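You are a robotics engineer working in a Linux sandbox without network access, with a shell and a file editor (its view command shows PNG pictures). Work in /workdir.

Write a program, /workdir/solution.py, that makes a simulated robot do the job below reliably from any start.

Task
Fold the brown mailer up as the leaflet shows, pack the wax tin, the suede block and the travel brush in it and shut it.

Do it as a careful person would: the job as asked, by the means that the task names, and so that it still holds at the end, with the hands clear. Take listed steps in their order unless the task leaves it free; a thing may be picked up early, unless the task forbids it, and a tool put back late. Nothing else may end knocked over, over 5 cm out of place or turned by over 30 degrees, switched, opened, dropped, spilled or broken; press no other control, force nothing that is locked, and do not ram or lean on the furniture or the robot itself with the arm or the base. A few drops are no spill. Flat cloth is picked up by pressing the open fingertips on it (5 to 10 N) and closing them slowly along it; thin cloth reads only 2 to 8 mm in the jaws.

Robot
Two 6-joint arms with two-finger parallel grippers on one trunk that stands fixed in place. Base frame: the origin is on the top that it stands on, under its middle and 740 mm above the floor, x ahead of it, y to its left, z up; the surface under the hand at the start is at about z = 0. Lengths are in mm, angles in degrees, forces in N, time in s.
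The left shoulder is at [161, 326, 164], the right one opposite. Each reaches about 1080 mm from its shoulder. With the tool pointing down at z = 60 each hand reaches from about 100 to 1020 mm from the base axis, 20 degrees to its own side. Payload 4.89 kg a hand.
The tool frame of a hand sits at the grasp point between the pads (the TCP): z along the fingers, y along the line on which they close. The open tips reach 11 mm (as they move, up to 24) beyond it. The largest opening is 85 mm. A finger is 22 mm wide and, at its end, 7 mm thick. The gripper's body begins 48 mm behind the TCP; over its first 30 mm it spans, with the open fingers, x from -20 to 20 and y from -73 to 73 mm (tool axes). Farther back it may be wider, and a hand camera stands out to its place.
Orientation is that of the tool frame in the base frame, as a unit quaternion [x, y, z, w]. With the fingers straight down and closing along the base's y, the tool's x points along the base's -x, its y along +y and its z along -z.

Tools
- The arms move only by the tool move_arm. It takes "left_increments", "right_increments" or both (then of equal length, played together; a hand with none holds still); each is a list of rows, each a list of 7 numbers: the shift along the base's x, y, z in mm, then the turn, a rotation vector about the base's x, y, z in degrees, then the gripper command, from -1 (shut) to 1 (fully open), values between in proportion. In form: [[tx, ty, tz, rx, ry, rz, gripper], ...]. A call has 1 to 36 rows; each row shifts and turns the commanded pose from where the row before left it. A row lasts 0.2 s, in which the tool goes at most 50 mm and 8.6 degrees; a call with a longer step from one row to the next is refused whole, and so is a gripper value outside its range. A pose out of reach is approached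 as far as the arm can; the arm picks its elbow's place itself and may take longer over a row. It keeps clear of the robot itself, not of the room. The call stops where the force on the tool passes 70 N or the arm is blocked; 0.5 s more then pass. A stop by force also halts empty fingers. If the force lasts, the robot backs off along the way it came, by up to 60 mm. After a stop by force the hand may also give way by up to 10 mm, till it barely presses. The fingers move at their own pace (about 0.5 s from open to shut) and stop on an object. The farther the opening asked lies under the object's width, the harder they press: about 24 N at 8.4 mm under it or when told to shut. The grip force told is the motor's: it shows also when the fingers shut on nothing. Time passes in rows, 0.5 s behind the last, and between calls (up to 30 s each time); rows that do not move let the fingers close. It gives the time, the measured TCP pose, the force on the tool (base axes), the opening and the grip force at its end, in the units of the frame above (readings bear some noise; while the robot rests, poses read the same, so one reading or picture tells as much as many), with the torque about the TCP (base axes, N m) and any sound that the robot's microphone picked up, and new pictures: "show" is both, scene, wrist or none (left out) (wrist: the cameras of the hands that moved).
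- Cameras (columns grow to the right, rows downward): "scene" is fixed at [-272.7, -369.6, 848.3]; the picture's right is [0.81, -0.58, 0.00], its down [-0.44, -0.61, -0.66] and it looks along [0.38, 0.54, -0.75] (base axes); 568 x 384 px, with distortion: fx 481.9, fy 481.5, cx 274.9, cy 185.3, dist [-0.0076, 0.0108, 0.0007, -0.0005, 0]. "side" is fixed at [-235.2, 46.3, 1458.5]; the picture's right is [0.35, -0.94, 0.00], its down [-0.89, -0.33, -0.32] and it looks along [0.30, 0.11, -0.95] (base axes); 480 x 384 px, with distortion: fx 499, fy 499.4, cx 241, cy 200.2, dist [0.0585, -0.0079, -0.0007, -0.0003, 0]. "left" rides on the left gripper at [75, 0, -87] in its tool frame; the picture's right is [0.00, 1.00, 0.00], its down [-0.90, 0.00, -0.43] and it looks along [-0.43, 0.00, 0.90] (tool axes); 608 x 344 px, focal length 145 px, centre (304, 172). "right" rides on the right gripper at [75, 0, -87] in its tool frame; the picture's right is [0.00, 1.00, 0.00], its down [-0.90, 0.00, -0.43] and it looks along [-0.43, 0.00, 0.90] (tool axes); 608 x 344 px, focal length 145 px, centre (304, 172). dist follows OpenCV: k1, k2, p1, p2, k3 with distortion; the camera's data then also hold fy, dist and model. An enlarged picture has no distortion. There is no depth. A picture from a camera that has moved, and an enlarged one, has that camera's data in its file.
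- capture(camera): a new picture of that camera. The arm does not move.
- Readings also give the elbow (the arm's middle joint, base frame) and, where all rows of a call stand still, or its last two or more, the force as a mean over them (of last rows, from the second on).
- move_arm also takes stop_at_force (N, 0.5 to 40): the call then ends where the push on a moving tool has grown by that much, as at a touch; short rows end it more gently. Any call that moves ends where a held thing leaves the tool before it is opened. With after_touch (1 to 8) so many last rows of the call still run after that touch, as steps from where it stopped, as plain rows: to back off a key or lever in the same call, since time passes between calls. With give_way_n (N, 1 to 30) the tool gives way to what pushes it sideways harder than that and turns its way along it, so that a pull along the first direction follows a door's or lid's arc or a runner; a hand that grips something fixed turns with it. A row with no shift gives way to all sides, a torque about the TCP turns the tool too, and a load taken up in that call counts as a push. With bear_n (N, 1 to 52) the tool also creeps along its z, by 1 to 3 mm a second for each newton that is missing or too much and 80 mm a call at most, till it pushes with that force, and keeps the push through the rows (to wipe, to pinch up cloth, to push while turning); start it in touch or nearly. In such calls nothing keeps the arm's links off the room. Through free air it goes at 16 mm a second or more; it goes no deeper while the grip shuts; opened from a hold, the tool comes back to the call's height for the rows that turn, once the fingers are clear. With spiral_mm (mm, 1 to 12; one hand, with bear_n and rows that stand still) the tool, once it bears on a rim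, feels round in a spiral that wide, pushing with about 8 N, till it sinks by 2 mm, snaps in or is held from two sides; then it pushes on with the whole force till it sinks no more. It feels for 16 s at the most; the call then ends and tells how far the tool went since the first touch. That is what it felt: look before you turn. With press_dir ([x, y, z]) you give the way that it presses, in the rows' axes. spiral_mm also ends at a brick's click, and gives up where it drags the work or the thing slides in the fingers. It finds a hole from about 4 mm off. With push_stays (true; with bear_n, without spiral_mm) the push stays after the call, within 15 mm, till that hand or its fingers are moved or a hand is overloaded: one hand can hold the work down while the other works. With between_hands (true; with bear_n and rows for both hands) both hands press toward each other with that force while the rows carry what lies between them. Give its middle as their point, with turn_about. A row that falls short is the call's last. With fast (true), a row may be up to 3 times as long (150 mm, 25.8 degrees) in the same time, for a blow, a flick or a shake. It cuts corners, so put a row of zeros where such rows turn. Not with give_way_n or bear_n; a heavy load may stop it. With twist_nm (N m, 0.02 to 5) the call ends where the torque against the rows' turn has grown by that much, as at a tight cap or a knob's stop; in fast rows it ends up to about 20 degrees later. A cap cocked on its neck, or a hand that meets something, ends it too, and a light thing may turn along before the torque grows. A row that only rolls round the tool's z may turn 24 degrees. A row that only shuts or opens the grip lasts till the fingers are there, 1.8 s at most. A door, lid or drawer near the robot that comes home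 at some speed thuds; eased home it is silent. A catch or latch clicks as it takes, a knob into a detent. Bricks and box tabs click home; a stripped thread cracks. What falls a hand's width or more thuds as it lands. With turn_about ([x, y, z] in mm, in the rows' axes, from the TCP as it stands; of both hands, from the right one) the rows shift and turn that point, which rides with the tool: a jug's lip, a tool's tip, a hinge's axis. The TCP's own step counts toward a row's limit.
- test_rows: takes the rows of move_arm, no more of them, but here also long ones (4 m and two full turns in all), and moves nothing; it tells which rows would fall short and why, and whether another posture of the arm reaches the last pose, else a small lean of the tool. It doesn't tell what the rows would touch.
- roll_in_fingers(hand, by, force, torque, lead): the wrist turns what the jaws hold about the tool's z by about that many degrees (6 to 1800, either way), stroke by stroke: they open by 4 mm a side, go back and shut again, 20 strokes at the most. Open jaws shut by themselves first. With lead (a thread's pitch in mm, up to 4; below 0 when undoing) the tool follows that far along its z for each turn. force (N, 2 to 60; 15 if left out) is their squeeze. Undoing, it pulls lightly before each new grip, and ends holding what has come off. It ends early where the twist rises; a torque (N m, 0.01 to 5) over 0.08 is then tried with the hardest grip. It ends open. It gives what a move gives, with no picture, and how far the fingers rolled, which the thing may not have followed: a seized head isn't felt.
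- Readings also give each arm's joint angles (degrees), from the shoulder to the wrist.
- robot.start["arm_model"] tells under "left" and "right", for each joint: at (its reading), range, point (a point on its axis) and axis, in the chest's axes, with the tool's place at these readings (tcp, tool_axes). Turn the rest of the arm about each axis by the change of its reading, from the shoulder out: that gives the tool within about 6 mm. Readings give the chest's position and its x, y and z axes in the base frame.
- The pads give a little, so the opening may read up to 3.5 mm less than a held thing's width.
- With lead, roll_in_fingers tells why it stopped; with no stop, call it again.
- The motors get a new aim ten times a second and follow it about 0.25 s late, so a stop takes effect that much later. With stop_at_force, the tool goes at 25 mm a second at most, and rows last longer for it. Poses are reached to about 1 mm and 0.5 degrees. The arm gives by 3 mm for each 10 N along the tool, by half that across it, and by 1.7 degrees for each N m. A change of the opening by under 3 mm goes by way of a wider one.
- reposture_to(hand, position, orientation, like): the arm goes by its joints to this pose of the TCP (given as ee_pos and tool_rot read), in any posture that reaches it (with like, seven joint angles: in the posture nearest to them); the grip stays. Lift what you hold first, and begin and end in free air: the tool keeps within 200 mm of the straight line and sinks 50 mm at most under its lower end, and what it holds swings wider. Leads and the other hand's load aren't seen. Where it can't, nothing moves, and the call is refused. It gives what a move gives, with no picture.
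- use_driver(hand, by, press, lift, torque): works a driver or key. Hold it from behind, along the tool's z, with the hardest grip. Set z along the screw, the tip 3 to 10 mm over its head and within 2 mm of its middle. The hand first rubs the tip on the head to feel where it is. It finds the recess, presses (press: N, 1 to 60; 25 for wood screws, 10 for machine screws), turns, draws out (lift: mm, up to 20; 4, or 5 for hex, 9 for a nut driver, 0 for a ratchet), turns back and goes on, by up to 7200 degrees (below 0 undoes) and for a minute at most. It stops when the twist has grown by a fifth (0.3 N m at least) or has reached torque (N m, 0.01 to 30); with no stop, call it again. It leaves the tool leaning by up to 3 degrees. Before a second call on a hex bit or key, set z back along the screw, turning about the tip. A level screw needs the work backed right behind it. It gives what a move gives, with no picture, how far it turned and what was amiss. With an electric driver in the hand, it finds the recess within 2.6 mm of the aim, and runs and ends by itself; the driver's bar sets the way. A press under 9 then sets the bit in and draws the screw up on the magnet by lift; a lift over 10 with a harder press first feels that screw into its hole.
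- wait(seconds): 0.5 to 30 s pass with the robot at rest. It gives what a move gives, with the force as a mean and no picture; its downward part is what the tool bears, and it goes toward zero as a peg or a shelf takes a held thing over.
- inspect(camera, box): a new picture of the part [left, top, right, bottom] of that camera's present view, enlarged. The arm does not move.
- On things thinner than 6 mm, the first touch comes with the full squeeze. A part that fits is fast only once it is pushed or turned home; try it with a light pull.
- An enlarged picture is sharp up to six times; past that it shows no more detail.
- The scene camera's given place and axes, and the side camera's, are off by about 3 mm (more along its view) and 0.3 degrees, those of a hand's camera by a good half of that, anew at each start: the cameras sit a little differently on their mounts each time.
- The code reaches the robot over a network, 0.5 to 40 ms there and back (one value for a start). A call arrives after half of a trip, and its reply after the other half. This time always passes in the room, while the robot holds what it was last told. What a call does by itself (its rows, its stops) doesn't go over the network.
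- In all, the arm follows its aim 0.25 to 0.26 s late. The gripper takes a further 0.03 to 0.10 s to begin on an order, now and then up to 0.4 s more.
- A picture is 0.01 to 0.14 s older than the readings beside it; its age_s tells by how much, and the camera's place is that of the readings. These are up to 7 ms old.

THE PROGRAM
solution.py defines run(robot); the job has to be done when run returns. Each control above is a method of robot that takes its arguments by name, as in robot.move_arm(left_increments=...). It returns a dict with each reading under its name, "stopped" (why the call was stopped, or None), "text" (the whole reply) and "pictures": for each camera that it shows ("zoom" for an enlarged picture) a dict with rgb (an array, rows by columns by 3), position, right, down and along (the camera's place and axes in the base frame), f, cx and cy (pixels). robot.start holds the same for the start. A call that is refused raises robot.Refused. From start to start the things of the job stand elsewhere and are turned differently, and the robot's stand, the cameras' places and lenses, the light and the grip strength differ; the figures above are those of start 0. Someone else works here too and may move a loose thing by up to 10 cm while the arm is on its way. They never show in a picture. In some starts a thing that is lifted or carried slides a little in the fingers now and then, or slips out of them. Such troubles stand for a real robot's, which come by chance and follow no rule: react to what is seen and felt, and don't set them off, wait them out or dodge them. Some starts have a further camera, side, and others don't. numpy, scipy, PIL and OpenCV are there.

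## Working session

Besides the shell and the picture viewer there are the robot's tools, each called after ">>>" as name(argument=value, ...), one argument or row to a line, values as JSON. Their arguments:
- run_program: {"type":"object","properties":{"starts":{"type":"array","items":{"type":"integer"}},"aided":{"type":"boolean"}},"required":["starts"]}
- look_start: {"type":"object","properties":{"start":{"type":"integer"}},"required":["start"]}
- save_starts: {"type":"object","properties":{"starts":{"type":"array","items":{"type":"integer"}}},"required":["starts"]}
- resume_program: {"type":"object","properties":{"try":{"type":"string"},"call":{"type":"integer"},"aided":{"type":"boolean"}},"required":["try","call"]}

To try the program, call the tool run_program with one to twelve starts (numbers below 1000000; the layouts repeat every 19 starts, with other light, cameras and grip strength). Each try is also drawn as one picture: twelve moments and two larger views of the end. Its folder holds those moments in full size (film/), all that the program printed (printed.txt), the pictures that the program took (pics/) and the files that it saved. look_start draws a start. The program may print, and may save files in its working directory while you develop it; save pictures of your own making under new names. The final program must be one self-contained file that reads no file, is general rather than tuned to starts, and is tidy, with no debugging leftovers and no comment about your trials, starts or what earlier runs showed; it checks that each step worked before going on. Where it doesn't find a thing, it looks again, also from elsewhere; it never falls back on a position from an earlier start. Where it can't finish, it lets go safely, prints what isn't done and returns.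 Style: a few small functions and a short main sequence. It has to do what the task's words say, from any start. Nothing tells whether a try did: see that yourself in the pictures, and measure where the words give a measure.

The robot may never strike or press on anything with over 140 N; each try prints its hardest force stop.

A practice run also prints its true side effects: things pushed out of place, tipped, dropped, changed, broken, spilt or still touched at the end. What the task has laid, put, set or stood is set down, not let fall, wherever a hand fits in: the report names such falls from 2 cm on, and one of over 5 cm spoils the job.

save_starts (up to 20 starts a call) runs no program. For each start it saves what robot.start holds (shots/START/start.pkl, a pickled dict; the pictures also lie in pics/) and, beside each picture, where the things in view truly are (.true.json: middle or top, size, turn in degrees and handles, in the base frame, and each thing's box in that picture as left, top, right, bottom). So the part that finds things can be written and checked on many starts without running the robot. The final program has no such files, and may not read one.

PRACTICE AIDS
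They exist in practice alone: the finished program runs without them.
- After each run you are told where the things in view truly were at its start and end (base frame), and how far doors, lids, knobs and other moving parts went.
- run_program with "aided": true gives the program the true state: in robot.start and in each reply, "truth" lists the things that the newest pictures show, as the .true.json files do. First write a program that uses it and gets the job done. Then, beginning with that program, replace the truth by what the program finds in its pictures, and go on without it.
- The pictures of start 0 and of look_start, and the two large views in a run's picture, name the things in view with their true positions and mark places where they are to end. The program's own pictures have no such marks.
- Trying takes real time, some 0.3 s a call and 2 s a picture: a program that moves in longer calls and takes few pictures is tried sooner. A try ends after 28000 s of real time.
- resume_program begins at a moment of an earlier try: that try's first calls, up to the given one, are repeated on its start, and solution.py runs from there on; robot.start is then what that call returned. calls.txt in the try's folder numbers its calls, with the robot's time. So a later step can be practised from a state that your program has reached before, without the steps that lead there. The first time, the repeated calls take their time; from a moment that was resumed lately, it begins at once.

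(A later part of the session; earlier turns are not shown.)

```bash
cd /workdir && cat src/a_motion.py src/b_room.py src/f_main.py
```

```text
import re
import numpy as np
import cv2
from collections import namedtuple
from contextlib import suppress
from scipy.ndimage import maximum_filter1d
from scipy.spatial.transform import Rotation

HANDS = {-1: "left", 1: "right"}
PAN_X, PAN_Y, ROOM_WALL = 60.0, 420.0, 700.0
CARD = 1.5


class Failed(Exception):
    """A step that went wrong and may be tried again."""


class GivenUp(Exception):
    """The job cannot be finished."""


def vec(*values):
    return np.array(values, float)


def unit(degrees):
    return vec(np.cos(np.radians(degrees)), np.sin(np.radians(degrees)))


def wrap(degrees, period=360):
    return (degrees + period / 2) % period - period / 2


def spin(x=0.0, y=0.0, z=0.0):
    return Rotation.from_rotvec(np.radians([x, y, z]))


def tip_reach(opening):
    """How far the fingertips stand beyond the tool's centre point."""
    return np.sqrt(57.5 ** 2 - (opening / 2 - 5.5) ** 2) - 33.1


def down(camera, lean_x=0.0, lean_y=0.0):
    """Fingers down, the camera toward that bearing, the wrist leaning toward +x and +y."""
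    return spin(y=lean_x) * spin(x=-lean_y) * spin(z=camera) * spin(x=180)


def bearing(v):
    return np.degrees(np.arctan2(v[1], v[0]))


def pan_axis(hand):
    return vec(PAN_X, -hand * PAN_Y)


def stretch(hand, wrist):
    """The bearing in which that arm stretches to have its wrist there. The hand's camera cannot swing through it."""
    reach = wrist[:2] - pan_axis(hand)
    return bearing(reach) - hand * np.degrees(np.arcsin(min(1, 133.3 / np.linalg.norm(reach))))


# A waypoint: the point between the fingertips, the tool's turn, the opening, and mm per row to get there.
Way = namedtuple("Way", "tip turn opening pace", defaults=(None, None, 45.0))


def along(way, distance, **changes):
    """The waypoint moved along its own fingers."""
    return way._replace(tip=way.tip + way.turn.apply([0, 0, distance]), **changes)


def level_with(way, z):
    return way._replace(tip=vec(*way.tip[:2], z))


def above(way, height, **changes):
    return way._replace(tip=way.tip + [0, 0, height], **changes)


class Arms:
    """Moves the hands (-1 left, 1 right) along waypoints given in a frame on the table."""

    def __init__(self, robot):
        self.robot, self.reading = robot, robot.start
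        self.origin, self.axes, self.standing = vec(0, 0, 0), spin(), []
        self.opening = {h: float(np.clip(self.read(h, "opening"), 0, 85)) for h in HANDS}
        self.aim = {h: self.measured(h) for h in HANDS}

    def read(self, hand, name):
        return np.array(self.reading[f"{HANDS[hand]}_{name}"], float)

    def measured(self, hand):
        return self.read(hand, "ee_pos"), Rotation.from_quat(self.read(hand, "tool_rot"))

    def set_frame(self, x, y, yaw):
        self.origin, self.axes = vec(x, y, self.origin[2]), spin(z=yaw)

    def force(self, hand):
        return self.axes.inv().apply(self.read(hand, "ft_force"))

    def heard(self, sound):
        return sound in self.reading["text"]

    def stretch_way(self, hand):
        """The level direction in which that arm stretches out."""
        return self.axes.inv().apply([*unit(stretch(hand, self.aim[hand][0])), 0])[:2]

    def to_base(self, way):
        return way._replace(tip=self.origin + self.axes.apply(way.tip), turn=self.axes * way.turn)

    def from_base(self, way):
        return way._replace(tip=self.axes.inv().apply(way.tip - self.origin), turn=self.axes.inv() * way.turn)

    def local(self, pose, opening):
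        tip = pose[0] + pose[1].apply([0, 0, tip_reach(opening)])
        return self.from_base(Way(tip, pose[1], opening))

    def at(self, hand):
        return self.local(self.aim[hand], self.opening[hand])

    def felt(self, hand):
        return self.local(self.measured(hand), float(np.clip(self.read(hand, "opening"), 0, 85)))

    def trust_reading(self, *hands):
        """In free air, count from where the hand really is, which cancels the arm's sag."""
        for hand in hands:
            self.aim[hand] = self.measured(hand)

    def poses(self, hand, ways):
        """One tool pose and opening for each row along the waypoints."""
        here, out = self.at(hand), []
        for way in ways:
            if way.tip is None and way.opening is not None:
                way = along(here, tip_reach(way.opening) - tip_reach(here.opening), opening=way.opening)
            way = Way(*(old if new is None else new for old, new in zip(here, way)))
            shift, turn = np.subtract(way.tip, here.tip), (way.turn * here.turn.inv()).as_rotvec()
            sweep = np.degrees(np.linalg.norm(turn))
            count = max(np.linalg.norm(shift) / way.pace, sweep / min(8.0, way.pace), 1.0)
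            for part in np.linspace(0, 1, int(np.ceil(count - 1e-6)) + 1)[1:]:
                opening = here.opening + part * (way.opening - here.opening)
                tip, tool, *_ = eased(hand, self.to_base(Way(here.tip + part * shift, Rotation.from_rotvec(part * turn) * here.turn)))
                out.append((tip - tool.apply([0, 0, tip_reach(opening)]), tool, opening))
            here = way
        return out

    def move(self, paths, **options):
        """Plays each hand's waypoints together. Where something slips from the fingers it goes on; the caller checks its grip."""
        plans = {h: self.poses(h, ways) for h, ways in paths.items()}
        resting = {h: [(*self.aim[h], self.opening[h])] for h in HANDS if h not in plans}
        first, length, stops = 0, max(map(len, plans.values())), 0
        while first < length:
            steps = range(first, min(first + 36, length))
            rows = {f"{HANDS[h]}_increments": [self.row(h, *plan[min(i, len(plan) - 1)]) for i in steps] for h, plan in plans.items()}
            self.reading = self.robot.move_arm(**rows, **options)
            stop = self.reading["stopped"] or "out of reach" * ("out of reach" in self.reading["text"])
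            if not stop:
                first += 36
                continue
            stops, row = stops + 1, re.search(r"row (\d+)", stop)
            first += int(row.group(1)) - 1 if row else 0
            self.opening.update({h: plan[min(first, len(plan) - 1)][2] for h, plan in plans.items()})
            self.trust_reading(*HANDS)
            if "stop_at_force" in options:
                return
            if stops > 3 or "left the tool" not in stop:
                raise Failed(stop)
            plans.update(resting)

    def row(self, hand, place, tool, opening):
        """The next row for move_arm, shortened to what a row may do."""
        shift, turn = place - self.aim[hand][0], np.degrees((tool * self.aim[hand][1].inv()).as_rotvec())
        part = min(1.0, 49.9 / (np.linalg.norm(shift) + 1e-9), 8.55 / (np.linalg.norm(turn) + 1e-9))
        self.aim[hand], self.opening[hand] = (self.aim[hand][0] + part * shift, spin(*part * turn) * self.aim[hand][1]), opening
        return [float(v) for v in (*part * shift, *part * turn, np.clip(opening / 42.5 - 1, -1, 1))]

    def go(self, hand, *ways, **options):
        return self.move({hand: ways}, **options)


def pause(seconds):
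    return [Way(None)] * round(seconds / 0.2)


def rise(arms, height, *hands):
    """Lifts the hands straight up, if they are lower than that."""
    arms.move({h: [Way(vec(*arms.at(h).tip[:2], max(height, arms.at(h).tip[2])))] for h in hands})


def let_go(arms):
    """Sets down or frees whatever the hands hold, and lifts them off the work. The lower one, which may pin it, goes last."""
    for hand in sorted(HANDS, key=lambda h: -arms.at(h).tip[2]):
        width = float(arms.read(hand, "opening"))
        with suppress(Failed):
            if width > 1 and arms.read(hand, "finger_force") > 2:
                if width > 12:
                    arms.go(hand, Way(arms.at(hand).tip * [1, 1, 0], pace=5), stop_at_force=5)
                arms.go(hand, Way(None, opening=min(85, max(36, width + 12))), *pause(0.4))
            if arms.at(hand).tip[2] < 100:
                arms.go(hand, along(arms.at(hand), -45, pace=15))
        with suppress(Failed):
            rise(arms, 130, hand)


def balls(*rods):
    """Rows of x, y, z and radius that fill these rods, each given by its ends and radius."""
    return np.vstack([np.linspace([*a, r], [*b, r], 2 + int(np.linalg.norm(np.subtract(a, b)) / 30)) for a, b, r in rods])


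def gap(these, those):
    return (np.linalg.norm(these[:, None, :3] - those[None, :, :3], axis=2) - these[:, 3:] - those[:, 3]).min()


MAST = balls(((0, 0, 0), (0, 0, 30), 48), ((-60, 0, 75), (35, 0, 75), 25), ((10, 0, 80), (-110, 0, 850), 20))


def arm_shape(hand, way):
    """Balls for the arm's base and upper arm, its forearm and its hand, and the degrees that its joints have left."""
    mirror = vec(1, hand, 1, 1)
    tip, (camera, jaws, fingers) = way.tip * mirror[:3], way.turn.apply(np.eye(3)) * mirror[:3]
    wrist, shoulder = tip - 266 * fingers, vec(*pan_axis(1), 163)
    ahead, side = vec(*unit(stretch(1, wrist)), 0), vec(*unit(stretch(1, wrist) + 90), 0)
    outer = np.cross(fingers, side) / np.linalg.norm(np.cross(fingers, side))
    knee = wrist - 100 * outer - 127 * side
    span = vec((knee - shoulder) @ ahead, knee[2] - 163)
    length = np.clip(np.linalg.norm(span), 40, 816)
    lift = unit(bearing(span) + np.degrees(np.arccos((425 ** 2 + length ** 2 - 392 ** 2) / (850 * length))))
    elbow = shoulder + 425 * (lift[0] * ahead + [0, 0, lift[1]])
    near = balls((shoulder - [0, 0, 143], shoulder, 62), (shoulder + 58 * side, shoulder + 158 * side, 60), (shoulder + 138 * side, elbow + 138 * side, 50))
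    middle = balls((elbow + 20 * side, elbow + 150 * side, 57), (elbow + 7 * side, knee, 38))
    far = balls((knee - 20 * side, knee + 110 * side, 41), (wrist - 110 * outer, wrist - 10 * outer, 41), (wrist - 22 * fingers, tip - 114 * fingers, 41),
                (tip - 134 * fingers + 40 * camera, tip - 123 * fingers + 81 * camera, 24), (tip - 90 * fingers - 55 * jaws, tip - 90 * fingers + 55 * jaws, 20))
    twist = abs(bearing([-camera @ outer, camera @ np.cross(fingers, outer)]))
    return near * mirror, middle * mirror, far * mirror, min(175 - twist, (length - 118) / 2, (810 - length) / 2)


def room(hand, way, obstacles):
    """About how many millimetres the arm has to spare at a waypoint in the base frame."""
    near, middle, far, joints = arm_shape(hand, way)
    whole = np.vstack([near, middle, far])
    return min(2 * joints, gap(near, far) - 45, gap(whole, MAST), gap(whole, obstacles),
               (far[:, 2] - far[:, 3]).min() + 10, ROOM_WALL - 10 - (far[:, 0] + far[:, 3]).max())


def roomiest(options, room_of, enough):
    """The first option that has room enough, else the one with the most."""
    tried = []
    for option in options:
        tried.append((room_of(option), option))
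        if tried[-1][0] >= enough:
            break
    return max(tried, key=lambda pair: pair[0])[1]


def eased(hand, way):
    """The waypoint in the base frame, its wrist leaning outward a little if the arm would otherwise meet its own shoulder."""
    def spare(way):
        near, _, far, _ = arm_shape(hand, way)
        if (far[:, 0] + far[:, 3]).max() > ROOM_WALL:
            raise Failed("the arm would meet the wall")
        return gap(near, far) - 45

    axis = unit(bearing((way.tip - way.turn.apply([0, 0, 266]))[:2] - pan_axis(hand)) + 90)
    return roomiest((way._replace(turn=spin(*lean * axis) * way.turn) for lean in range(13)), spare, 2)


def polar_path(hand, here, goal, height, wider):
    """Waypoints in the base frame, at one height, round the arm's own base and the way that the wrist can turn."""
    def polar(way):
        fingers, reach = way.turn.apply([0, 0, 1]), way.tip[:2] - pan_axis(hand)
        lean = vec(fingers[1], -fingers[0], 0) * np.degrees(np.arccos(min(1, -fingers[2]))) / (np.hypot(*fingers[:2]) + 1e-9)
        twist = bearing((spin(*-lean) * way.turn).apply([1, 0, 0])) - stretch(hand, way.tip - 266 * fingers)
        return vec(np.linalg.norm(reach), (hand * bearing(reach) + 120) % 360 - 120, twist % 360, *lean)

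    start, end, ways = polar(here), polar(goal), []
    steps = int(np.abs((end - start) / [45, 2600 / max(start[0], end[0]), 7.5, 7.5, 7.5, 7.5]).max()) + 1
    for part in np.linspace(0, 1, steps + 1)[1:]:
        radius, angle, twist, *lean = start + part * (end - start)
        tip = vec(*pan_axis(hand) + (radius + wider * np.sin(np.pi * part)) * unit(hand * angle), height)
        ways.append(Way(tip, spin(*lean) * down(twist + stretch(hand, tip + spin(*lean).apply([0, 0, 266]))), goal.opening))
    return ways


# Balls round the fingertips, for the fingers and what they may hold.
LOAD = np.array([(0, 0, 30, 40), *((*30 * unit(a), 0, 10) for a in range(0, 360, 60))])


def route(arms, hand, goal, height, things=(), skim=None):
    """Waypoints to the goal at that height, or higher or wider where the other arm, the leaflet or those things are in the way.
    Told a lower height to skim at, they keep as near to it as there is room, and end over the goal."""
    def room_on(ways):
        return min(min(gap(LOAD + (*way.tip, 0), obstacles), room(hand, way, obstacles)) for way in ways)

    here, obstacles = arms.at(hand), np.vstack([*arm_shape(-hand, arms.to_base(arms.at(-hand)))[:3], *arms.standing, *things])
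    path = roomiest((polar_path(hand, arms.to_base(here), arms.to_base(goal), height + higher, wider)
                     for higher in (0, 50, 110, 180) for wider in (0, 50, -50, 100, -100, -150)), room_on, 10)
    if skim:
        lows = [roomiest((level_with(way, z) for z in np.arange(skim, way.tip[2], 8)), lambda low: room_on([low]), min(10, room_on([way]) - 2)).tip[2] for way in path]
        path = [level_with(way, z)._replace(pace=35) for way, z in zip(path, maximum_filter1d(lows, 3))]
    return [level_with(here, max(path[0].tip[2], here.tip[2])), *map(arms.from_base, path), *[goal] * (not skim)]


def standing_by(arms, hand):
    return arms.from_base(Way(vec(340, -hand * 250, 280), down(180), 0))


def stand_by(arms, hand):
    goal = standing_by(arms, hand)
    if np.linalg.norm(goal.tip - arms.at(hand).tip) > 20:
        arms.go(hand, *route(arms, hand, goal, 280))


def work_spot(table):
    """Where both arms reach all round the blank, as far as the table's edge and what stands on it allow."""
    spots = [vec(min(240, table.edge - 60) - 6 * k, -16 - 3 * k, -90) for k in range(8)]
    return roomiest(spots, lambda spot: table.clearance(table.tall)[table.marked(folded({**flat(*spot), "tuck": 58}, CORNERS)) > 0].min(), 5)


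def between(*poses):
    """Poses on the way through these."""
    return [a + part * vec(*(b - a)[:2], wrap(b[2] - a[2])) for a, b in zip(poses, poses[1:]) for part in np.linspace(0, 1, 7)]


def drags(eyes):
    """The flaps by which the blank is dragged to the work spot, each with the poses on the way; a raised front wall goes round the mast."""
    here, work = eyes.pose(), work_spot(eyes.table)
    if -170 < here[2] < -10:
        return [(TUCK_FLAP, between(here, *[vec(work[0], 70, here[2])] * int(eyes.shape["front"] > 10), work))]
    turned = vec(min(eyes.table.edge - 143, 180), 100, -150)
    return [(FRONT_FLAP, between(here, vec(205, -55, 135), turned)), (TUCK_FLAP, between(turned, vec(work[0], 70, -150), work))]


def drag(arms, eyes, poses):
    """Drags the blank through these poses by the pinched flap."""
    grip = arms.at(1)
    for pose in poses:
        arms.go(1, arms.from_base(Way(vec(*placed(grip.tip[None], *pose)[0], grip.tip[2]), spin(z=pose[2]) * grip.turn, pace=20)))
        eyes.shape.update(zip(("x", "y", "yaw"), pose))
        check_pinch(arms)
    eyes.follow()


def slide_blank(arms, eyes, toward):
    """Slides the blank some way toward a place, under the right hand's open fingertips."""
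    touch = Way(vec(25, -30, CARD), down(-90), 85)
    way = (toward - eyes.pose())[:2]
    shift = min(110, 1.3 * np.linalg.norm(way)) * unit(bearing(way))
    end = arms.from_base(arms.to_base(touch)._replace(tip=arms.to_base(touch).tip + (*shift, 0)))
    stand_by(arms, -1)
    arms.go(1, *route(arms, 1, above(touch, 6), 90))
    arms.trust_reading(1)
    arms.go(1, touch._replace(pace=3))
    arms.go(1, *pause(0.6), end._replace(pace=5), bear_n=8)
    arms.trust_reading(1)
    arms.go(1, above(end, 90))
    eyes.shape.update(zip("xy", eyes.pose()[:2] + 0.7 * shift))
    eyes.follow()


def turn_blank(arms, eyes, poses):
    """Drags the blank round by its front wall, and lets that spring back between the open jaws."""
    if eyes.pose()[0] < 90:
        raise Failed("the blank lies too near the robot for both hands")
    grab_flap(arms, eyes, FRONT_FLAP)
    arms.go(1, pinch(FRONT_FLAP, 90, pace=6))
    eyes.shape["front"] = 90
    drag(arms, eyes, poses)
    arms.go(1, Way(None, opening=85), *pause(0.4), along(arms.at(1), -60, opening=85), Way(vec(0, 60, 110)))
    eyes.shape["front"] = 49
    eyes.follow()


def fetch_blank(arms, eyes):
    """Clears the way and drags the blank to the work spot, where the right hand keeps hold of the tuck flap.
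    Where no flap can be had, the blank is first slid part of the way."""
    for _ in range(10):
        ways = drags(eyes)
        clear_away(arms, eyes, footprint(eyes.table, [flat(*pose) for _, poses in ways for pose in poses], 35))
        flap, poses = ways[0]
        if not eyes.recognised:
            eyes.look_over({k: eyes.shape[k] for k in ("front", "tuck") if eyes.shape[k] > 5})
        if eyes.off(poses[0]) > 15:
            continue
        try:
            if flap is FRONT_FLAP:
                turn_blank(arms, eyes, poses[1:])
                continue
            grab_raised_tuck(arms, eyes) if eyes.shape["back"] > 6 else grab_flap(arms, eyes, flap)
            drag(arms, eyes, poses[1:])
            if eyes.off(poses[-1]) < 8:
                return
        except Failed:
            pass
        let_go(arms)
        eyes.follow({flap.crease: eyes.shape[flap.crease] / 2})
        if eyes.recognised and eyes.off(poses[0]) < 15 and eyes.off(poses[6]) > 12:
            with suppress(Failed):
                slide_blank(arms, eyes, poses[6])
    raise GivenUp("the blank could not be brought to the work spot")


def recentre(arms, eyes):
    """Drags the open tray back to the work spot by its front wall, if it has strayed."""
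    work, front = work_spot(eyes.table), eyes.shape["front"]
    if front > 60 and eyes.shape["lid"] < 10 and (np.abs(wrap(eyes.pose() - work)) > (22, 22, 10)).any():
        grip = Way(vec(30, -HINGE_Y - 40 * unit(front)[0], 38), down(0), 40)
        let_go(arms)
        stand_by(arms, -1)
        arms.go(1, *route(arms, 1, above(grip, 45), 130))
        close_on(arms, grip)
        drag(arms, eyes, between(eyes.pose(), work)[1:])
        arms.go(1, Way(None, opening=40), *pause(0.4), above(arms.at(1), 70, opening=40))
        look_out(arms)
        eyes.follow({"front": front})


def fold(arms, eyes, step, *where, to, within, also=(), tries=3):
    """Repeats a step until the creases are seen at the angles that it is to give them; others also move with it.
    What looks wrong from where the hands end is first looked at from both sides."""
    def wrong(seen):
        return ", ".join(f"the {k} crease stands at {seen[k]:.0f} instead of {to[k]} degrees" for k in to if abs(seen[k] - to[k]) > within)

    angles = {**to, **dict(also)}
    for _ in range(tries):
        with suppress(Failed):
            recentre(arms, eyes)
            step(arms, eyes, *where)
            if not wrong(eyes.follow(angles)):
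                break
        let_go(arms)
        if not wrong(eyes.look_over(angles)):
            break
    else:
        raise GivenUp(wrong(eyes.shape))
    eyes.shape.update(angles)


def both(part, angle):
    return {f"{side} {part}": angle for side in HANDS.values()}


def fold_tray(arms, eyes):
    fold(arms, eyes, fold_back_wall, to={"back": 81, "lid": -38}, within=14, also={"tuck": 40, **both("back ear", -12)}, tries=4)
    fold(arms, eyes, fold_front_wall, to={"front": 88}, within=14, also=both("front ear", -15))
    for hand in (1, -1):
        fold(arms, eyes, fold_ears, hand, to={f"{HANDS[hand]} {wall} ear": 90 for wall in ("front", "back")}, within=20)
    fold(arms, eyes, right_walls, to=UPRIGHT, within=8, also={"lid": -36})
    for hand in (1, -1):
        fold(arms, eyes, fold_side, hand, to=side_angles(hand), within=14, also=UPRIGHT, tries=4)


def close_box(arms, eyes):
    for hand in (1, -1):
        fold(arms, eyes, fold_wing, hand, to={f"{HANDS[hand]} wing": 92}, within=25, also={"lid": -9, "back": 85, "tuck": 38})
    fold(arms, eyes, swing_lid, to={"lid": 37}, within=14, also={"tuck": 45, "back": 90})
    fold(arms, eyes, crease_tuck, to={"tuck": 62}, within=11)
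    fold(arms, eyes, shut_lid, to={"lid": 90, "tuck": 90}, within=13, tries=4)
    fold(arms, eyes, square_up, to={"lid": 90}, within=13, tries=1)


def run(robot):
    arms = Arms(robot)
    eyes = Eyes(arms)
    try:
        eyes.survey()
        fold_tray(arms, eyes)
        pack(arms, eyes)
        close_box(arms, eyes)
        print("The mailer is folded, packed and shut.")
    except (Failed, GivenUp, robot.Refused) as trouble:
        print("Not finished:", trouble)
        let_go(arms)
```

```bash
cd /workdir && cat src/b_track.py src/d_pack.py src/e_close.py
```

```text
LEAFLET_SLOPE = 0.3


class Table(Area):
    """A map of the table top: how far it reaches, where it is bare, and what stands on it."""

    def __init__(self, pictures, shape):
        super().__init__((-200, -800), (760, 800), 5)
        seen = np.max([self.seen(p, "table", 0) for p in pictures], axis=0) > 0.5
        seen = (self.clearance(self.clearance(~seen) > 15) <= 15) | self.marked(folded(shape, CORNERS))
        columns, rows = (np.flatnonzero(counts > 0.3 * counts.max()) for counts in (seen.sum(axis=0), seen.sum(axis=1)))
        self.top = np.zeros(seen.shape, bool)
        self.top[rows[0]:rows[-1], columns[0]:columns[-1]] = True
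        self.edge = self.xy[0, columns[-1], 0]
        self.bare = self.top & (self.clearance(self.clearance(seen) > 35) > 55)
        covered = self.top & (seen == 0) & (self.xy[..., 0] > 280)
        _, patches, sizes, _ = cv2.connectedComponentsWithStats(np.uint8(covered))
        self.tall = self.clearance(self.clearance(covered & (sizes[patches, 4] > 1000)) > 50) > 50
        rim = self.xy[self.tall & (self.clearance(~self.tall) < 40)][::60]
        self.standing = [(x + LEAFLET_SLOPE * z, y, z, 15) for x, y in rim for z in (20, 75, 130, 185, 240)]


# Places from which the hands look over the table: ahead, aside, up, and the wrist's lean.
VIEWS = (((270, 150, 300, 25), (360, 330, 310, 35)), ((340, 110, 330, 38), (400, 430, 330, 15)), ((320, 160, 215, 0),))
SWAYING = {"front": 2, "back": 3, "lid": 4, "tuck": 4, **{f"{side} {part}": 4 for side in HANDS.values() for part in ("front ear", "back ear", "wing")}}


class Eyes:
    """Keeps track of the table, the mailer and the items with the cameras on the hands."""

    def __init__(self, arms):
        self.arms, self.items, self.shunned, self.cast = arms, {}, [], {}
        self.mount = {h: mount_error(arms.reading["pictures"][name], *arms.measured(h)) for h, name in HANDS.items()}
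        self.shape, self.table, self.recognised = flat(0, 0, 0), None, False

    def picture(self, hand):
        picture = self.arms.robot.capture(camera=HANDS[hand])["pictures"][HANDS[hand]]
        if hand not in self.cast:
            self.cast[hand] = colour_cast(picture)
        return tinted({**picture, "position": picture["position"] + self.mount[hand] @ camera_axes(picture)}, self.cast[hand])

    def overview(self, views):
        pictures, arms = [], self.arms
        for x, y, z, lean in views:
            arms.move({h: route(arms, h, arms.from_base(Way(vec(x, -h * y, z), down(180, lean), 0)), 330) for h in HANDS})
            pictures += [self.picture(h) for h in HANDS]
        return pictures

    def seek_blank(self, pictures):
        """Seeks the blank all over the table, and tells whether the pictures show it."""
        score, pose = spot_blank(pictures)
        if score > 0.6:
            self.shape.update(zip(("x", "y", "yaw"), pose))
            self.follow(pictures=pictures)
        return score > 0.6

    def survey(self):
        """Finds the flat blank, maps the table and finds the items."""
        pictures = []
        for views in VIEWS:
            pictures += self.overview(views)
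            if self.seek_blank(pictures):
                self.table = Table(pictures, self.shape)
                self.arms.standing = self.table.standing
                for name in ITEMS:
                    self.search(name, pictures)
                return
        raise GivenUp("the mailer is not to be seen")

    def pose(self):
        return vec(self.shape["x"], self.shape["y"], wrap(self.shape["yaw"]))

    def off(self, pose):
        """The most that the mailer is off a pose, in millimetres or degrees."""
        return np.abs(wrap(self.pose() - pose)).max()

    def follow(self, angles=(), pictures=None):
        """Measures the mailer afresh, after a step that was to bring creases to these angles; the hands' frame goes with it."""
        pictures, angles = pictures or [self.picture(h) for h in HANDS], dict(angles)
        doubts = {"x": 6, "y": 6, "yaw": 3, **{k: v for k, v in SWAYING.items() if abs(self.shape[k]) > 5}, **dict.fromkeys(angles, 6)}
        shape = bent_onto(self.shape, self.shape, angles, pictures)
        moved = shifted_onto(shape, pictures)
        if agreement(moved, pictures) > 1.1 * agreement(shape, pictures):
            shape = shifted_onto(bent_onto(moved, self.shape, angles, pictures), pictures)
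        shape, errors = fitted(shape, doubts, pictures)
        self.recognised = (np.abs(errors) < 2.5).sum() > max(20, len(errors) / 2)
        if self.recognised:
            self.shape.update({k: shape[k] for k in ("x", "y", "yaw", *angles)})
        self.arms.set_frame(*self.pose())
        return self.shape

    def look_over(self, angles):
        """Measures the mailer from both sides, and from farther off if it does not look as it should. The ears do not show from there."""
        angles = {k: angle for k, angle in angles.items() if not k.endswith("ear")}
        for views in VIEWS[::-1]:
            pictures = self.overview(views)
            self.follow(angles, pictures)
            if not self.recognised and self.shape["back"] < 30:
                self.seek_blank(pictures)
            if self.recognised:
                return self.shape
        raise GivenUp("the mailer no longer has a shape that can be worked on")

    def apart(self, name, area, distance=24):
        """The cells of an area that lie so far from the other items."""
        return np.all([area.distance(pose) > distance for other, pose in self.items.items() if other != name], axis=0)

    def search(self, name, pictures=None):
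        """Looks for an item all over the table, from other places too if need be."""
        allowed = self.table.top & ~self.table.tall & self.apart(name, self.table)
        for views in VIEWS * 2:
            score, pose = spot_item(ITEMS[name], pictures or self.overview(views), self.table, allowed, range(0, 180, 10))
            if score > 0.15:
                self.items[name] = pose
                return
            pictures = None
        raise GivenUp(f"the {name} is not to be seen")

    def close_look(self, name, picture, near):
        """The exact pose of an item that lies near a place, or None. One that has tumbled is known by its outline alone."""
        item, wide = ITEMS[name], Area(near[:2] - 190, near[:2] + 190, 2.5)
        tumbled = item._replace(marks=[Mark("thing", [item.outline], item.size[2], 0.25, 0.9)])
        for looks, reach in ((item, 130), (tumbled, 25)):
            likely = self.apart(name, wide) * (wide.distance(near) < reach) * (1 - wide.distance(near) / 400)
            pose = spot_item(looks, [picture], wide, likely, range(0, 180, 10), near)[1]
            narrow = Area(pose[:2] - 70, pose[:2] + 70, 1)
            score, pose = spot_item(looks, [picture], narrow, narrow.distance(pose) < 14, pose[2] + np.arange(-12, 13, 1.5), pose)
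            if score > 0.4:
                return pose

    def relocate(self, name, picture, near):
        """Notes where an item lies now. Tells whether the picture showed it close by; else it is sought all over the table."""
        pose = self.close_look(name, picture, near)
        if pose is None:
            self.search(name)
        else:
            self.items[name] = pose
        return pose is not None

    def obstacles(self, name=None):
        """Balls for what stands on the table, the mailer's raised panels and the other items."""
        found = [*self.table.standing, *((*p, 3) for p in np.vstack(folded(self.shape, EDGES))[::4] if p[2] > 8)]
        for other, pose in self.items.items():
            length, width, _ = ITEMS[other].size
            if other != name:
                found += [(*(pose[:2] + part * (length - width) * unit(pose[2])), 10, width / 2) for part in (-0.5, 0, 0.5)]
        return np.array(found)


Grasp = namedtuple("Grasp", "hand way width lean")
SKIM = 16


def grasp_way(item, pose, width, lean):
    """The hand as it holds an item on the table, its jaws closing along the pose's yaw. Leaning, it grips as deep as it can."""
    height = 1.5 + FINGER * abs(unit(lean)[1]) if lean else item.size[2] - 12
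    return opened(Way(vec(*pose[:2], height), spin(z=pose[2]) * down(-90, 0, lean), width - 10), 0)


def grasps(item, pose, lean, crosswise):
    hand, round_one = (1 if pose[1] < 0 else -1), item.size[0] == item.size[1]
    return [Grasp(hand, grasp_way(item, pose + (0, 0, twist), item.size[across], lean), item.size[across], lean)
            for across in crosswise for twist in range(90 * across, 360, 30 if round_one else 180)]


def opened(way, opening):
    """The same pose of the hand with its jaws opened, which draws the fingertips back."""
    return along(way, tip_reach(opening) - tip_reach(way.opening), opening=opening)


def held_pose(item, grasp, way):
    """Where an item lies when the hand that holds it stands at that waypoint."""
    return vec(*way.tip[:2], bearing(way.turn.apply([0, 1, 0])) + 90 * (grasp.width != item.size[0]))


def grasp_room(grasp, obstacles):
    jaws, fingers = grasp.way.turn.apply([[0, grasp.width / 2 + 16, 0], [0, 0, 40]])
    tips = balls(*((grasp.way.tip + side * jaws, grasp.way.tip + side * jaws - fingers, 8) for side in (-1, 1)))
    return min(gap(tips, obstacles) + 15, gap(tips, arm_shape(grasp.hand, grasp.way)[0]) - 36,
               *(room(grasp.hand, above(grasp.way, z), obstacles) for z in (0, 70)))


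def holds(arms, grasp):
    return 11 < arms.read(grasp.hand, "opening") < grasp.width + 3.5


def pick(arms, eyes, name, grasp):
    """Looks at an item twice from just above, and lifts it if it lies still and the grasp suits it. Tells whether it is in the jaws."""
    hand, expected, obstacles = grasp.hand, eyes.items[name], eyes.obstacles(name)
    stand_by(arms, -hand)
    arms.go(hand, *route(arms, hand, arms.from_base(above(opened(grasp.way, 85), 50)), 190))
    if not eyes.relocate(name, eyes.picture(hand), expected):
        return False
    shift, turn = eyes.items[name][:2] - expected[:2], wrap(eyes.items[name][2] - expected[2], 180)
    way = grasp.way._replace(tip=grasp.way.tip + (*shift, 0), turn=spin(z=turn) * grasp.way.turn)
    if np.linalg.norm(shift) > 18 or abs(turn) > 18 or grasp_room(grasp._replace(way=way), obstacles) < min(8, grasp_room(grasp, obstacles) - 4):
        return False
    way, wide = arms.from_base(way), grasp.width + (8 if in_box(eyes, name) else 26)
    arms.go(hand, above(opened(way, wide), 28))
    again = eyes.close_look(name, eyes.picture(hand), eyes.items[name])
    if again is not None and np.linalg.norm((again - eyes.items[name])[:2]) > 10:
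        eyes.items[name] = again
        return False
    arms.trust_reading(hand)
    arms.go(hand, opened(way, wide)._replace(pace=10), *pause(0.4), Way(None, opening=0), *pause(0.6), above(way, SKIM, pace=8))
    return holds(arms, grasp)


def lower(arms, hand, goal):
    """Lowers a held item until it touches. If it lands high up, on a wall, it is tried nearer to the mailer's middle."""
    hover = arms.at(hand).tip[2]
    for nudge in (0, 8, 16):
        way = goal._replace(tip=goal.tip - vec(*nudge * unit(bearing(goal.tip)), 0))
        arms.trust_reading(hand)
        arms.go(hand, level_with(way, hover - 2))
        arms.go(hand, above(way, -7, pace=4.5), stop_at_force=4)
        if arms.at(hand).tip[2] < way.tip[2] + 28 or arms.read(hand, "opening") < 11:
            return way
        arms.go(hand, level_with(way, hover))
    raise Failed("something is in the way")


def set_down(arms, eyes, name, grasp, goal):
    """Carries the held item low over a place, sets it down there and sees where it lies."""
    hand, item = grasp.hand, ITEMS[name]
    arms.go(hand, *route(arms, hand, goal, 90, eyes.obstacles(name), goal.tip[2] + SKIM))
    goal = lower(arms, hand, goal) if holds(arms, grasp) else goal
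    if not holds(arms, grasp):
        return eyes.search(name)
    free, place = arms.read(hand, "opening") + 8.5, arms.to_base(goal)
    arms.go(hand, Way(None, opening=free), *pause(0.4), above(opened(goal, free), 75, pace=25))
    pictures = [eyes.picture(h) for h in (hand, -hand)]
    eyes.follow(pictures=pictures)
    seen = eyes.close_look(name, pictures[0], place.tip)
    eyes.items[name] = held_pose(item, grasp, place) if seen is None else seen


def transfer(arms, eyes, name, grasp, place):
    """Tries once to bring an item to a place. If the arm gets stuck, later plans shun that grasp."""
    try:
        if pick(arms, eyes, name, grasp):
            set_down(arms, eyes, name, grasp, arms.from_base(place))
    except Failed:
        eyes.shunned.append(grasp.way.turn)
        let_go(arms)
        with suppress(Failed):
            stand_by(arms, grasp.hand)


def handle(arms, eyes, name, plan):
    """Moves an item for as long as plan(eyes, name) gives a grasp and a place for it."""
    for _ in range(10):
        move = plan(eyes, name)
        if move is None:
            eyes.shunned.clear()
            return
        transfer(arms, eyes, name, *move)
    raise GivenUp(f"the {name} could not be moved")


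def best_grasp(eyes, name, pose, lean, crosswise):
    """The room at the roomiest grasp with that lean, and that grasp."""
    def room_of(grasp):
        return min(grasp_room(grasp, obstacles), 45) - 100 * any((grasp.way.turn * turn.inv()).magnitude() < 0.6 for turn in eyes.shunned)

    obstacles = eyes.obstacles(name)
    return max(((room_of(grasp), grasp) for grasp in grasps(ITEMS[name], pose, lean, crosswise)), key=lambda pair: pair[0])


def free_spots(eyes, name, hand, taken):
    """Places for an item on that hand's side and outside the taken part of the table, the handiest first."""
    table = eyes.table
    free = (table.clearance(taken) > ITEMS[name].size[0] / 2 + 8) & (table.clearance(~table.bare) > 42) & eyes.apart(name, table, 100)
    spots = [xy for xy in table.xy[::4, ::4][free[::4, ::4]] if 100 < xy[0] < 480 and hand * xy[1] < 0]
    return sorted(spots, key=lambda xy: np.linalg.norm(xy - (300, -230 * hand)) + 2 * max(0, 305 - np.linalg.norm(xy - pan_axis(hand))))[:40]


def setting_aside(eyes, name, taken):
    """A grasp of an item and a free place for it; if possible one from which it can go straight into the box."""
    def room_of(move):
        grasp, way = move
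        space = grasp_room(grasp._replace(way=way), obstacles)
        return space if space < 12 else min(space, max(12, best_grasp(eyes, name, held_pose(item, grasp, way), item.lean, [item.across])[0]))

    item, obstacles = ITEMS[name], eyes.obstacles(name)
    # An item that is taken a little askew turns into line as the jaws close.
    picks = [best_grasp(eyes, name, eyes.items[name] + (0, 0, askew), lean, {item.across, True})
             for askew in (0, -15, 15) for lean in (0, -20, 20, -32, 32, -42, 42, -50, 50)]
    picks = [grasp for space, grasp in picks if space >= min(20, max(pair[0] for pair in picks))]
    moves = [(grasp, grasp_way(item, (*xy, twist), grasp.width, grasp.lean))
             for xy in free_spots(eyes, name, picks[0].hand, taken) for grasp in picks[:3] for twist in range(0, 360, 45)]
    if not moves:
        raise GivenUp(f"there is no free place for the {name}")
    return roomiest(moves, room_of, 20)


def footprint(table, shapes, margin):
    """The part of the table that the mailer covers in these shapes, with room for the hands round it."""
    hulls = [cv2.convexHull(np.float32(np.vstack(folded(shape, CORNERS))[:, :2]))[:, 0] for shape in shapes]
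    return table.clearance(table.marked(hulls)) <= margin


def clear_away(arms, eyes, taken):
    """Sets aside the items that lie on a part of the table."""
    def plan(eyes, name):
        if (taken & (eyes.table.distance(eyes.items[name]) < ITEMS[name].size[0] / 2 - 5)).any():
            return setting_aside(eyes, name, taken)

    for name in ITEMS:
        handle(arms, eyes, name, plan)


def in_box(eyes, name):
    return (np.abs(spin(z=-eyes.pose()[2]).apply(eyes.items[name] - eyes.pose())[:2]) < (86, 52)).all()


def clear_of_flaps(eyes, name):
    """Whether an item in the box leaves room along the walls for the tuck flap and the wings."""
    x, y = placed(placed(ITEMS[name].outline, *eyes.items[name]) - eyes.pose()[:2], 0, 0, -eyes.pose()[2]).T
    return y.min() > -43 and np.abs(x).max() < 75


def place_in_box(eyes, item):
    xy = placed(np.array([item.place]), *eyes.pose())[0]
    return above(grasp_way(item, (*xy, eyes.pose()[2]), item.size[item.across], item.lean), CARD)


def packing(eyes, name):
    """The next move toward the box: straight in, or first to a place where the hand can take the item upright."""
    if in_box(eyes, name):
        return None
    item = ITEMS[name]
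    space, grasp = best_grasp(eyes, name, eyes.items[name], item.lean, [item.across])
    return (grasp, place_in_box(eyes, item)) if space >= 10 else setting_aside(eyes, name, footprint(eyes.table, [eyes.shape], 30))


def repacking(eyes, name):
    """The move that takes an item up inside the box and puts it right."""
    item, place = ITEMS[name], place_in_box(eyes, ITEMS[name])
    grasp = min(grasps(item, eyes.items[name], item.lean, [item.across]), key=lambda g: (g.way.turn * place.turn.inv()).magnitude())
    return grasp._replace(way=above(grasp.way, CARD)), place


def pack(arms, eyes):
    rise(arms, 130, *HANDS)
    for name in ITEMS:
        handle(arms, eyes, name, packing)
        for _ in range(2):
            if not clear_of_flaps(eyes, name):
                transfer(arms, eyes, name, *repacking(eyes, name))
                handle(arms, eyes, name, packing)
    look_out(arms)
    eyes.follow({k: eyes.shape[k] for k in ("back", "lid")})


def grip_side(arms, hand):
    """Takes the double side wall between the jaws, which also squares the box to the hand."""
    turn = down(-90, 0, -15)
    arms.go(hand, Way(vec(hand * 130, -30, 130), down(-90), 36), Way(vec(hand * RIM_X, -30, 100), turn))
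    arms.trust_reading(hand)
    arms.go(hand, Way(vec(hand * RIM_X, -14, 40), turn, pace=20), Way(None, opening=0), *pause(0.4))


def fold_wing(arms, eyes, hand):
    """Pushes a lid wing forward from behind, sweeps it over, and pinches it flat on the lid."""
    def way(x, y, z, opening, swivel, pace=14, lean=36, tilt=14):
        turn = spin(x=-tilt) * spin(z=hand * swivel) * down(outward(hand), hand * lean)
        return Way(vec(hand * x, y, z) + turn.apply([0, -hand * opening / 2, 0]), turn, opening, pace)

    slope = min(44, eyes.shape["back"] + eyes.shape["lid"])
    y, z = vec(HINGE_Y, 0) + WALL * unit(eyes.shape["back"]) + 72.5 * unit(slope) + 21.5 * unit(slope - 90)
    arms.go(hand, way(165, 30, 150, 0, 0, 45, 20, 0))
    grip_side(arms, -hand)
    arms.go(hand, way(165, 50, 135, 0, 0, 45, 20, 0), way(165, y + 2, z + 4, 0, 0, 45, 25, 0), way(118, y, z, 0, 0, 30, 36, 5), *pause(0.4))
    arms.go(hand, way(118, 90, 104, 10, 0), way(116, 46, 110, 50, 20), *pause(0.4), way(106, 27, 112, 54, 35), way(88, 19, 113, 54, 35),
            way(66, 23, 113, 54, 35), way(56, 42, 112, 56, 32), *pause(0.4))
    arms.go(hand, way(54, 54, 110, 30, 15, 6, 42), way(56, 60, 108, 2, 0, 4, 42), *pause(1))
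    arms.go(hand, way(56, 42, 112, 60, 20, 8), way(95, 36, 125, 70, 20), way(150, 30, 160, 50, 0, 40, 20, 0))
    arms.move({hand: [lookout(hand)], -hand: [Way(None, opening=30), *pause(0.6), along(arms.at(-hand), -60, opening=30), Way(vec(-160 * hand, -20, 170)), lookout(-hand)]})


def lid_point(rise, tuck, distance):
    """Side view of a point past the tuck's crease, with the lid open by rise."""
    return vec(HINGE_Y + 4, WALL + 1) + LID * unit(180 - rise) + distance * unit(180 - rise + tuck)


def swing_lid(arms, eyes):
    """The left hand pushes the lid over the box; the right one holds the side wall until the wing comes."""
    def way(rise, pace=16):
        return Way(vec(0, *lid_point(rise, 46, 22) + 9 * unit(120 - rise)), down(-90), 0, pace)

    grip_side(arms, 1)
    arms.go(-1, Way(vec(-60, 60, 235), down(-90), 0), Way(vec(0, 150, 215)), way(146, 30), *pause(0.4), *(way(rise) for rise in (130, 115, 100, 88)))
    arms.go(1, Way(None, opening=30), Way(vec(RIM_X, -40, 85)), Way(vec(170, -20, 110)))
    arms.go(-1, *(way(rise) for rise in (75, 60, 45, 30, 14)), *pause(1.4), way(30), way(50), way(65), Way(vec(-60, -60, 215)), lookout(-1))


def back_up(arms):
    """Stands the right fingers behind the top of the back wall."""
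    turn = down(0, 16, 38)
    arms.go(1, Way(vec(arms.at(1).tip[0], 100, 110), turn, 0), Way(vec(0, 100, 75)), Way(vec(0, 75, 48)))
    arms.trust_reading(1)
    arms.go(1, Way(vec(-4, HINGE_Y + 9, 48), turn, pace=5))


def finger_edge(y, z, lean, pace=10, higher=39):
    """The waypoint that brings the back of the shut fingers to y and z, so far above their tips: by default at their step."""
    turn = down(-90, 0, lean)
    return Way(vec(0, y, z) + turn.apply([FINGER, 0, higher]), turn, 0, pace)


def crease_tuck(arms, eyes):
    """Catches the tuck flap's edge in the step above the fingertips, and bends it well past square."""
    if arms.at(1).tip[2] > 60:
        back_up(arms)
        eyes.follow()
    arms.go(-1, finger_edge(-100, 225, 5, 45), finger_edge(-100, 168, 5, 30), *pause(0.4), finger_edge(-56, 168, 5), finger_edge(-53, 150, 5),
            *pause(0.4), finger_edge(-46, 118, 5), finger_edge(-31, 106, 0), *pause(3.4))
    arms.go(-1, finger_edge(-60, 112, 0), finger_edge(-95, 125, 0, 16), finger_edge(-95, 245, 0, 45), lookout(-1))


def tuck_in(arms):
    """Drags the tuck flap back by its face and down behind the front wall, through the thumb notch."""
    face = lambda rise, tuck, lean, pace=10: finger_edge(*lid_point(rise, tuck, 33), lean, pace, 0)
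    arms.go(-1, finger_edge(-95, 215, 0, 45), face(80, 58, -8, 30))
    arms.trust_reading(-1)
    arms.go(-1, face(60, 64, -8), face(50, 72, -8), face(46, 84, -8), *pause(0.4), face(46, 100, -8), face(44, 114, -2), *pause(0.4),
            face(34, 114, 4), face(25, 108, 8), finger_edge(-33, 103, 12, 6), finger_edge(-35, 102, 18, 3))


def shut_lid(arms, eyes):
    """The left hand leads the tuck flap in; the right one takes the lid over from it and presses it home."""
    top = lambda y, z, pace: Way(vec(25, y, z), down(0, 16, 38), 0, pace)
    if arms.at(1).tip[2] > 60:
        back_up(arms)
    tuck_in(arms)
    arms.go(1, Way(arms.at(1).tip + [0, 5, 0], pace=2), top(64, 85, 15), top(12, 104, 20), top(10, 90, 6), top(10, 84, 3))
    arms.go(-1, finger_edge(-50, 106, 18, 6), finger_edge(-85, 125, 0, 20))
    arms.go(1, top(4, 76, 4), top(-10, 68, 4), *pause(8))
    resisted = arms.force(1)[2] > 12
    arms.go(1, top(-10, 76, 2), top(20, 110, 30))
    arms.move({h: [above(arms.at(h), 50), lookout(h)] for h in HANDS})
    if resisted:
        raise GivenUp("something in the box keeps the lid from going down")


def square_up(arms, eyes):
    """Nudges the front wall upright against the shut lid."""
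    front = lambda y, z, pace: Way(vec(-12, y, z), down(-90), 0, pace)
    back_up(arms)
    arms.go(-1, front(-85, 85, 45), front(-85, 44, 25), front(-60, 44, 5), *pause(4), front(-80, 44, 10), front(-80, 150, 45))
    arms.go(1, Way(vec(0, 80, 60), pace=10), Way(vec(60, 100, 150)))
    arms.move({h: [lookout(h)] for h in HANDS})
```

```bash
cd /workdir && cat exp/front.py exp/dbg.py; cat lg.sh; ls runs 2>/dev/null | tail; ls -d */ | head -30
```

```text
import os
START=int(os.getcwd().split('start')[-1])
def peek(tag,arms):
    T={}
    for c in('left','right'): T.update(things(arms.robot.r.capture(camera=c)))
    P={NM[n[13:]]:t['now'] for n,t in T.items() if 'now' in t and n[13:] in NM}
    log('PEEK',tag,[P.get(k) for k in('front','back','right wall','right rim','left wall','left rim')],arms.force(1).round(),arms.force(-1).round())
_roll=roll_side; _dr=draw_ear_down
def roll_side(arms,hand,hold):
    peek('before',arms); r=_roll(arms,hand,hold); peek(('rolled',r),arms); return r
def draw_ear_down(arms,hand,end):
    _dr(arms,hand,end); peek(('drawn',end),arms)
def fold_tray(arms,eyes):
    if START==405: eyes.shape['x']+=60; eyes.shape['y']+=-90; eyes.shape['yaw']+=-40; arms.set_frame(*eyes.pose())
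    fold(arms, eyes, fold_back_wall, to={"back": 81, "lid": -38}, within=14, also={"tuck": 40, **both("back ear", -12)}, tries=4)
    fold(arms, eyes, fold_front_wall, to={"front": 88}, within=14, also=both("front ear", -15))
    for hand in (1, -1):
        fold(arms, eyes, fold_ears, hand, to={f"{HANDS[hand]} {wall} ear": 90 for wall in ("front", "back")}, within=20)
    right_walls(arms,eyes)
    f,b={424:(79,77),443:(81,81),429:(78,79),405:(88,76)}[START]
    w=lambda y,z,pace=45: Way(vec(45,y,z),down(-90),0,pace)
    arms.go(1,w(0,85),w(0,42)); arms.trust_reading(1)
    arms.go(1,w(-37-42/np.tan(np.radians(f)),42,5),*pause(1),w(0,42),w(37+42/np.tan(np.radians(b)),42,5),*pause(1),w(0,42),w(0,90),lookout(1))
    eyes.follow({'front':f,'back':b,'lid':-36})
    for hand in (1, -1):
        fold(arms, eyes, fold_side, hand, to=side_angles(hand), within=14, also=UPRIGHT, tries=3)
    raise GivenUp('exp')


# ---- practice logging only ----
import pickle, sys, time as _time, traceback
np.set_printoptions(precision=1, suppress=True, linewidth=200)
NM={'front wall':'front','back wall':'back','lid':'lid','tuck flap':'tuck'}
for _s in('left','right'): NM.update({f'{_s} front ear':f'{_s} front ear',f'{_s} back ear':f'{_s} back ear',f'{_s} lid wing':f'{_s} wing',f'{_s} outer wall':f'{_s} wall',f'{_s} wall top':f'{_s} rim',f'{_s} inner wall':f'{_s} inner'})
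def short(k): return k if ' ' not in k else k[0].upper()+''.join(w[0] for w in k.split()[1:])+('g' if 'wing' in k else '')
class D: T={}; n=0; t=0.; rec=[]; calls=0; fresh={}; arms=None; eyes=None
def log(*a):
    with open('log.txt','a') as f: print(f'{D.t:.0f}',*a,file=f)
def keep(**k):
    with open('rec.pk','ab') as f: pickle.dump(k,f)
def things(r):
    t=r.get('truth') or []
    if isinstance(t,dict): t=t.get('things',t)
    return {x['name']:x for x in t}
def caller(skip=('move','go','<dictcomp>','<listcomp>','<genexpr>','<lambda>','move_arm','rise','picture','capture')):
    f=sys._getframe(2); out=[]
    while f and len(out)<2:
        if f.f_code.co_name not in skip and not f.f_code.co_name.startswith('_'): out.append(f'{f.f_code.co_name}:{f.f_lineno}' if not out else f.f_code.co_name)
        f=f.f_back
    return '<'.join(out)
def true_shape(T,last):
    s=dict(last); P={NM[n[13:]]:t for n,t in T.items() if 'now' in t and n[13:] in NM}
    for n,t in P.items(): s[n]=t['now']
    ys=[];cs=[]
    for n,t in P.items():
        if n in('front','back','lid','tuck') or n.endswith(('wall','rim','inner')): ys.append((bearing(t['axis'])-bearing(PANELS[n][2])-s['yaw']+180)%360-180+s['yaw'])
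    if ys: s['yaw']=np.mean(ys)
    for n,t in P.items():
        if PANELS[n][0]=='floor': cs.append(np.array(t['pivot'][:2])-spin(z=s['yaw']).apply([*PANELS[n][1],0])[:2])
    if 'brown mailer' in T: cs.append(T['brown mailer']['centre'][:2])
    if cs: s['x'],s['y']=np.mean(cs,0)
    return s,P,bool(cs)
class Proxy:
    def __init__(s,r): s.r=r; s.start=r.start; s.Refused=r.Refused
    def capture(s,camera):
        r=s.r.capture(camera=camera); D.n+=1; D.calls+=1; D.t=r.get('time',D.t); p=r['pictures'][camera]; p['n']=D.n=D.calls; p['cam']=camera; p['truth']=things(r); return r
    def move_arm(s,**kw):
        r=s.r.move_arm(**kw); D.t=r['time']; D.calls+=1; A=D.arms; o=f'  c{D.calls} {caller()}'
        for h,nm in HANDS.items():
            F=A.axes.inv().apply(r[nm+'_ft_force']); op=r[nm+'_opening']; mv=nm+'_increments' in kw
            if mv:
                tip=A.local((np.array(r[nm+'_ee_pos']),Rotation.from_quat(r[nm+'_tool_rot'])),np.clip(op,0,85)).tip; e=tip-A.at(h).tip
                o+=f' {nm[0].upper()}{tip.round().astype(int)}'+(f' e{e}' if np.linalg.norm(e)>3 else '')
            if np.linalg.norm(F)>2.5: o+=f' {nm[0]}F{F.round().astype(int)}'
            if mv and 1<op<84: o+=f' o{op:.1f}'
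        if r['stopped']: o+=' STOP '+str(r['stopped'])[:170]
        for line in r['text'].split('\n'):
            if not line.startswith(('left_','right_','chest','time','left joints','right joints','stopped','stops so far','head pan','hardest press')) and line.strip(): o+=' ~'+line[:170]
        log(re.sub(r'\[ +','[',re.sub(r'(?<=\S)  +',' ',o))); return r
def _patch():
    ai,ei,fo,cl,se,fi,fa,si=Arms.__init__,Eyes.__init__,Eyes.follow,Eyes.close_look,Eyes.search,fitted,Failed.__init__,spot_item
    pic=Eyes.picture
    def _ai(s,r): D.arms=s; ai(s,r)
    def _ei(s,a): D.eyes=s; ei(s,a); log('mount',s.mount)
    def _pic(s,h): p=pic(s,h); D.rec=(D.rec+[p])[-8:]; return p
    def slim(ps): return [{k:v for k,v in p.items() if k in('n','cam','truth','position','right','down','along','f','cx','cy')} for p in ps]
    def merged(ps):
        T={}
        for p in ps: T.update(p.get('truth',{}))
        return T
    def _fi(g,d,ps): r=fi(g,d,ps); D.fit.append(f'{(np.abs(r[1])<2.5).sum()}/{len(r[1])}'); return r
    def _fo(s,angles=(),pictures=None):
        before=dict(s.shape); D.fit=[]; t=_time.process_time(); r=fo(s,angles,pictures); t=_time.process_time()-t; ps=pictures or D.rec[-2:]; T=merged(ps); ts,P,has=true_shape(T,r)
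        o=f"SEE {caller()} p{ps[0]['n']} [{r['x']:.0f} {r['y']:.0f} {r['yaw']:.0f}] {'>'.join(D.fit)} {t:.1f}s"
        if has: o+=f" err{vec(*spin(z=-r['yaw']).apply([r['x']-ts['x'],r['y']-ts['y'],0])[:2],r['yaw']-ts['yaw'])}"
        for k in CREASES:
            if k in dict(angles) or (k in P and max(abs(r[k]-ts[k]),abs(s.shape[k]-ts[k]))>8): o+=f" {short(k)}={r[k]:.0f}"+(f"({ts[k]:.0f})" if k in P else '')
        log(o); keep(kind='follow',who=caller(),before=before,angles=dict(angles),pics=slim(ps),seen=dict(r),t=D.t); return r
    def _si(*a,**k): r=si(*a,**k); D.sc.append(r[0]); return r
    def off(name,pose,T):
        if name not in T or pose is None: return ''
        t=T[name]; c=t.get('centre') or t.get('top'); return f" err{vec(*(pose[:2]-c[:2]),0 if name=='wax tin' else wrap(pose[2]-t['yaw'],180))} z{c[2]:.0f}"+(f" tilt{t['tilt']}" if t.get('tilt',0)>3 else '')
    def _cl(s,name,p,near,reach=130,base=0.):
        D.sc=[]; r=cl(s,name,p,near); log(f"LOOK {caller()} p{p['n']} {name} {r} sc{np.round(D.sc,2).tolist()}{off(name,r,p['truth'])}")
        keep(kind='close',name=name,pics=slim([p]),near=near,reach=reach,base=base,got=r,items=dict(s.items),t=D.t); return r
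    def _se(s,name,pictures=None):
        D.sc=[]
        try: se(s,name,pictures)
        finally: log(f"SEARCH {caller()} p{D.n} {name} {s.items.get(name)} sc{np.round(D.sc,2).tolist()}{off(name,s.items.get(name),merged(pictures or D.rec[-4:]))}")
    def _fa(s,*a): fa(s,*a); log('FAILED',caller(),*a)
    D.sc=[]; D.fit=[]
    Arms.__init__,Eyes.__init__,Eyes.follow,Eyes.close_look,Eyes.search,Eyes.picture,Failed.__init__=_ai,_ei,_fo,_cl,_se,_pic,_fa
    globals().update(fitted=_fi,spot_item=_si)
_patch()
_run=run
def run(robot):
    try: _run(Proxy(robot))
    except Exception: log('CRASH',traceback.format_exc()); print('CRASH',traceback.format_exc()[-300:])
    log('END cpu',round(_time.process_time()))
#!/bin/bash
# lg.sh RUN [grep pattern] [width]
cat /workdir/runs/$1*/log.txt | sed -E 's/ ~hardest press.*//; s/:[0-9]+</</; s/ [0-9.]+s / /; s/ \(the readings.*//; s/; the commanded pose.*//; s/: the force on the tool changed by as much as was asked/ touch/; s/STOP stopped in/STOP/' | grep -E "${2:-^[0-9]+ [A-Z]|STOP|~}" | cut -c1-${3:-170}
055_start419
055_start424
055_start443
056_start424
056_start429
056_start443
057_start405
057_start424
057_start429
057_start443
__pycache__/
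exp/
loc/
pics/
runs/
shots/
src/
src_044/
src_053/
src_old/
start0/
v/
vis/
```

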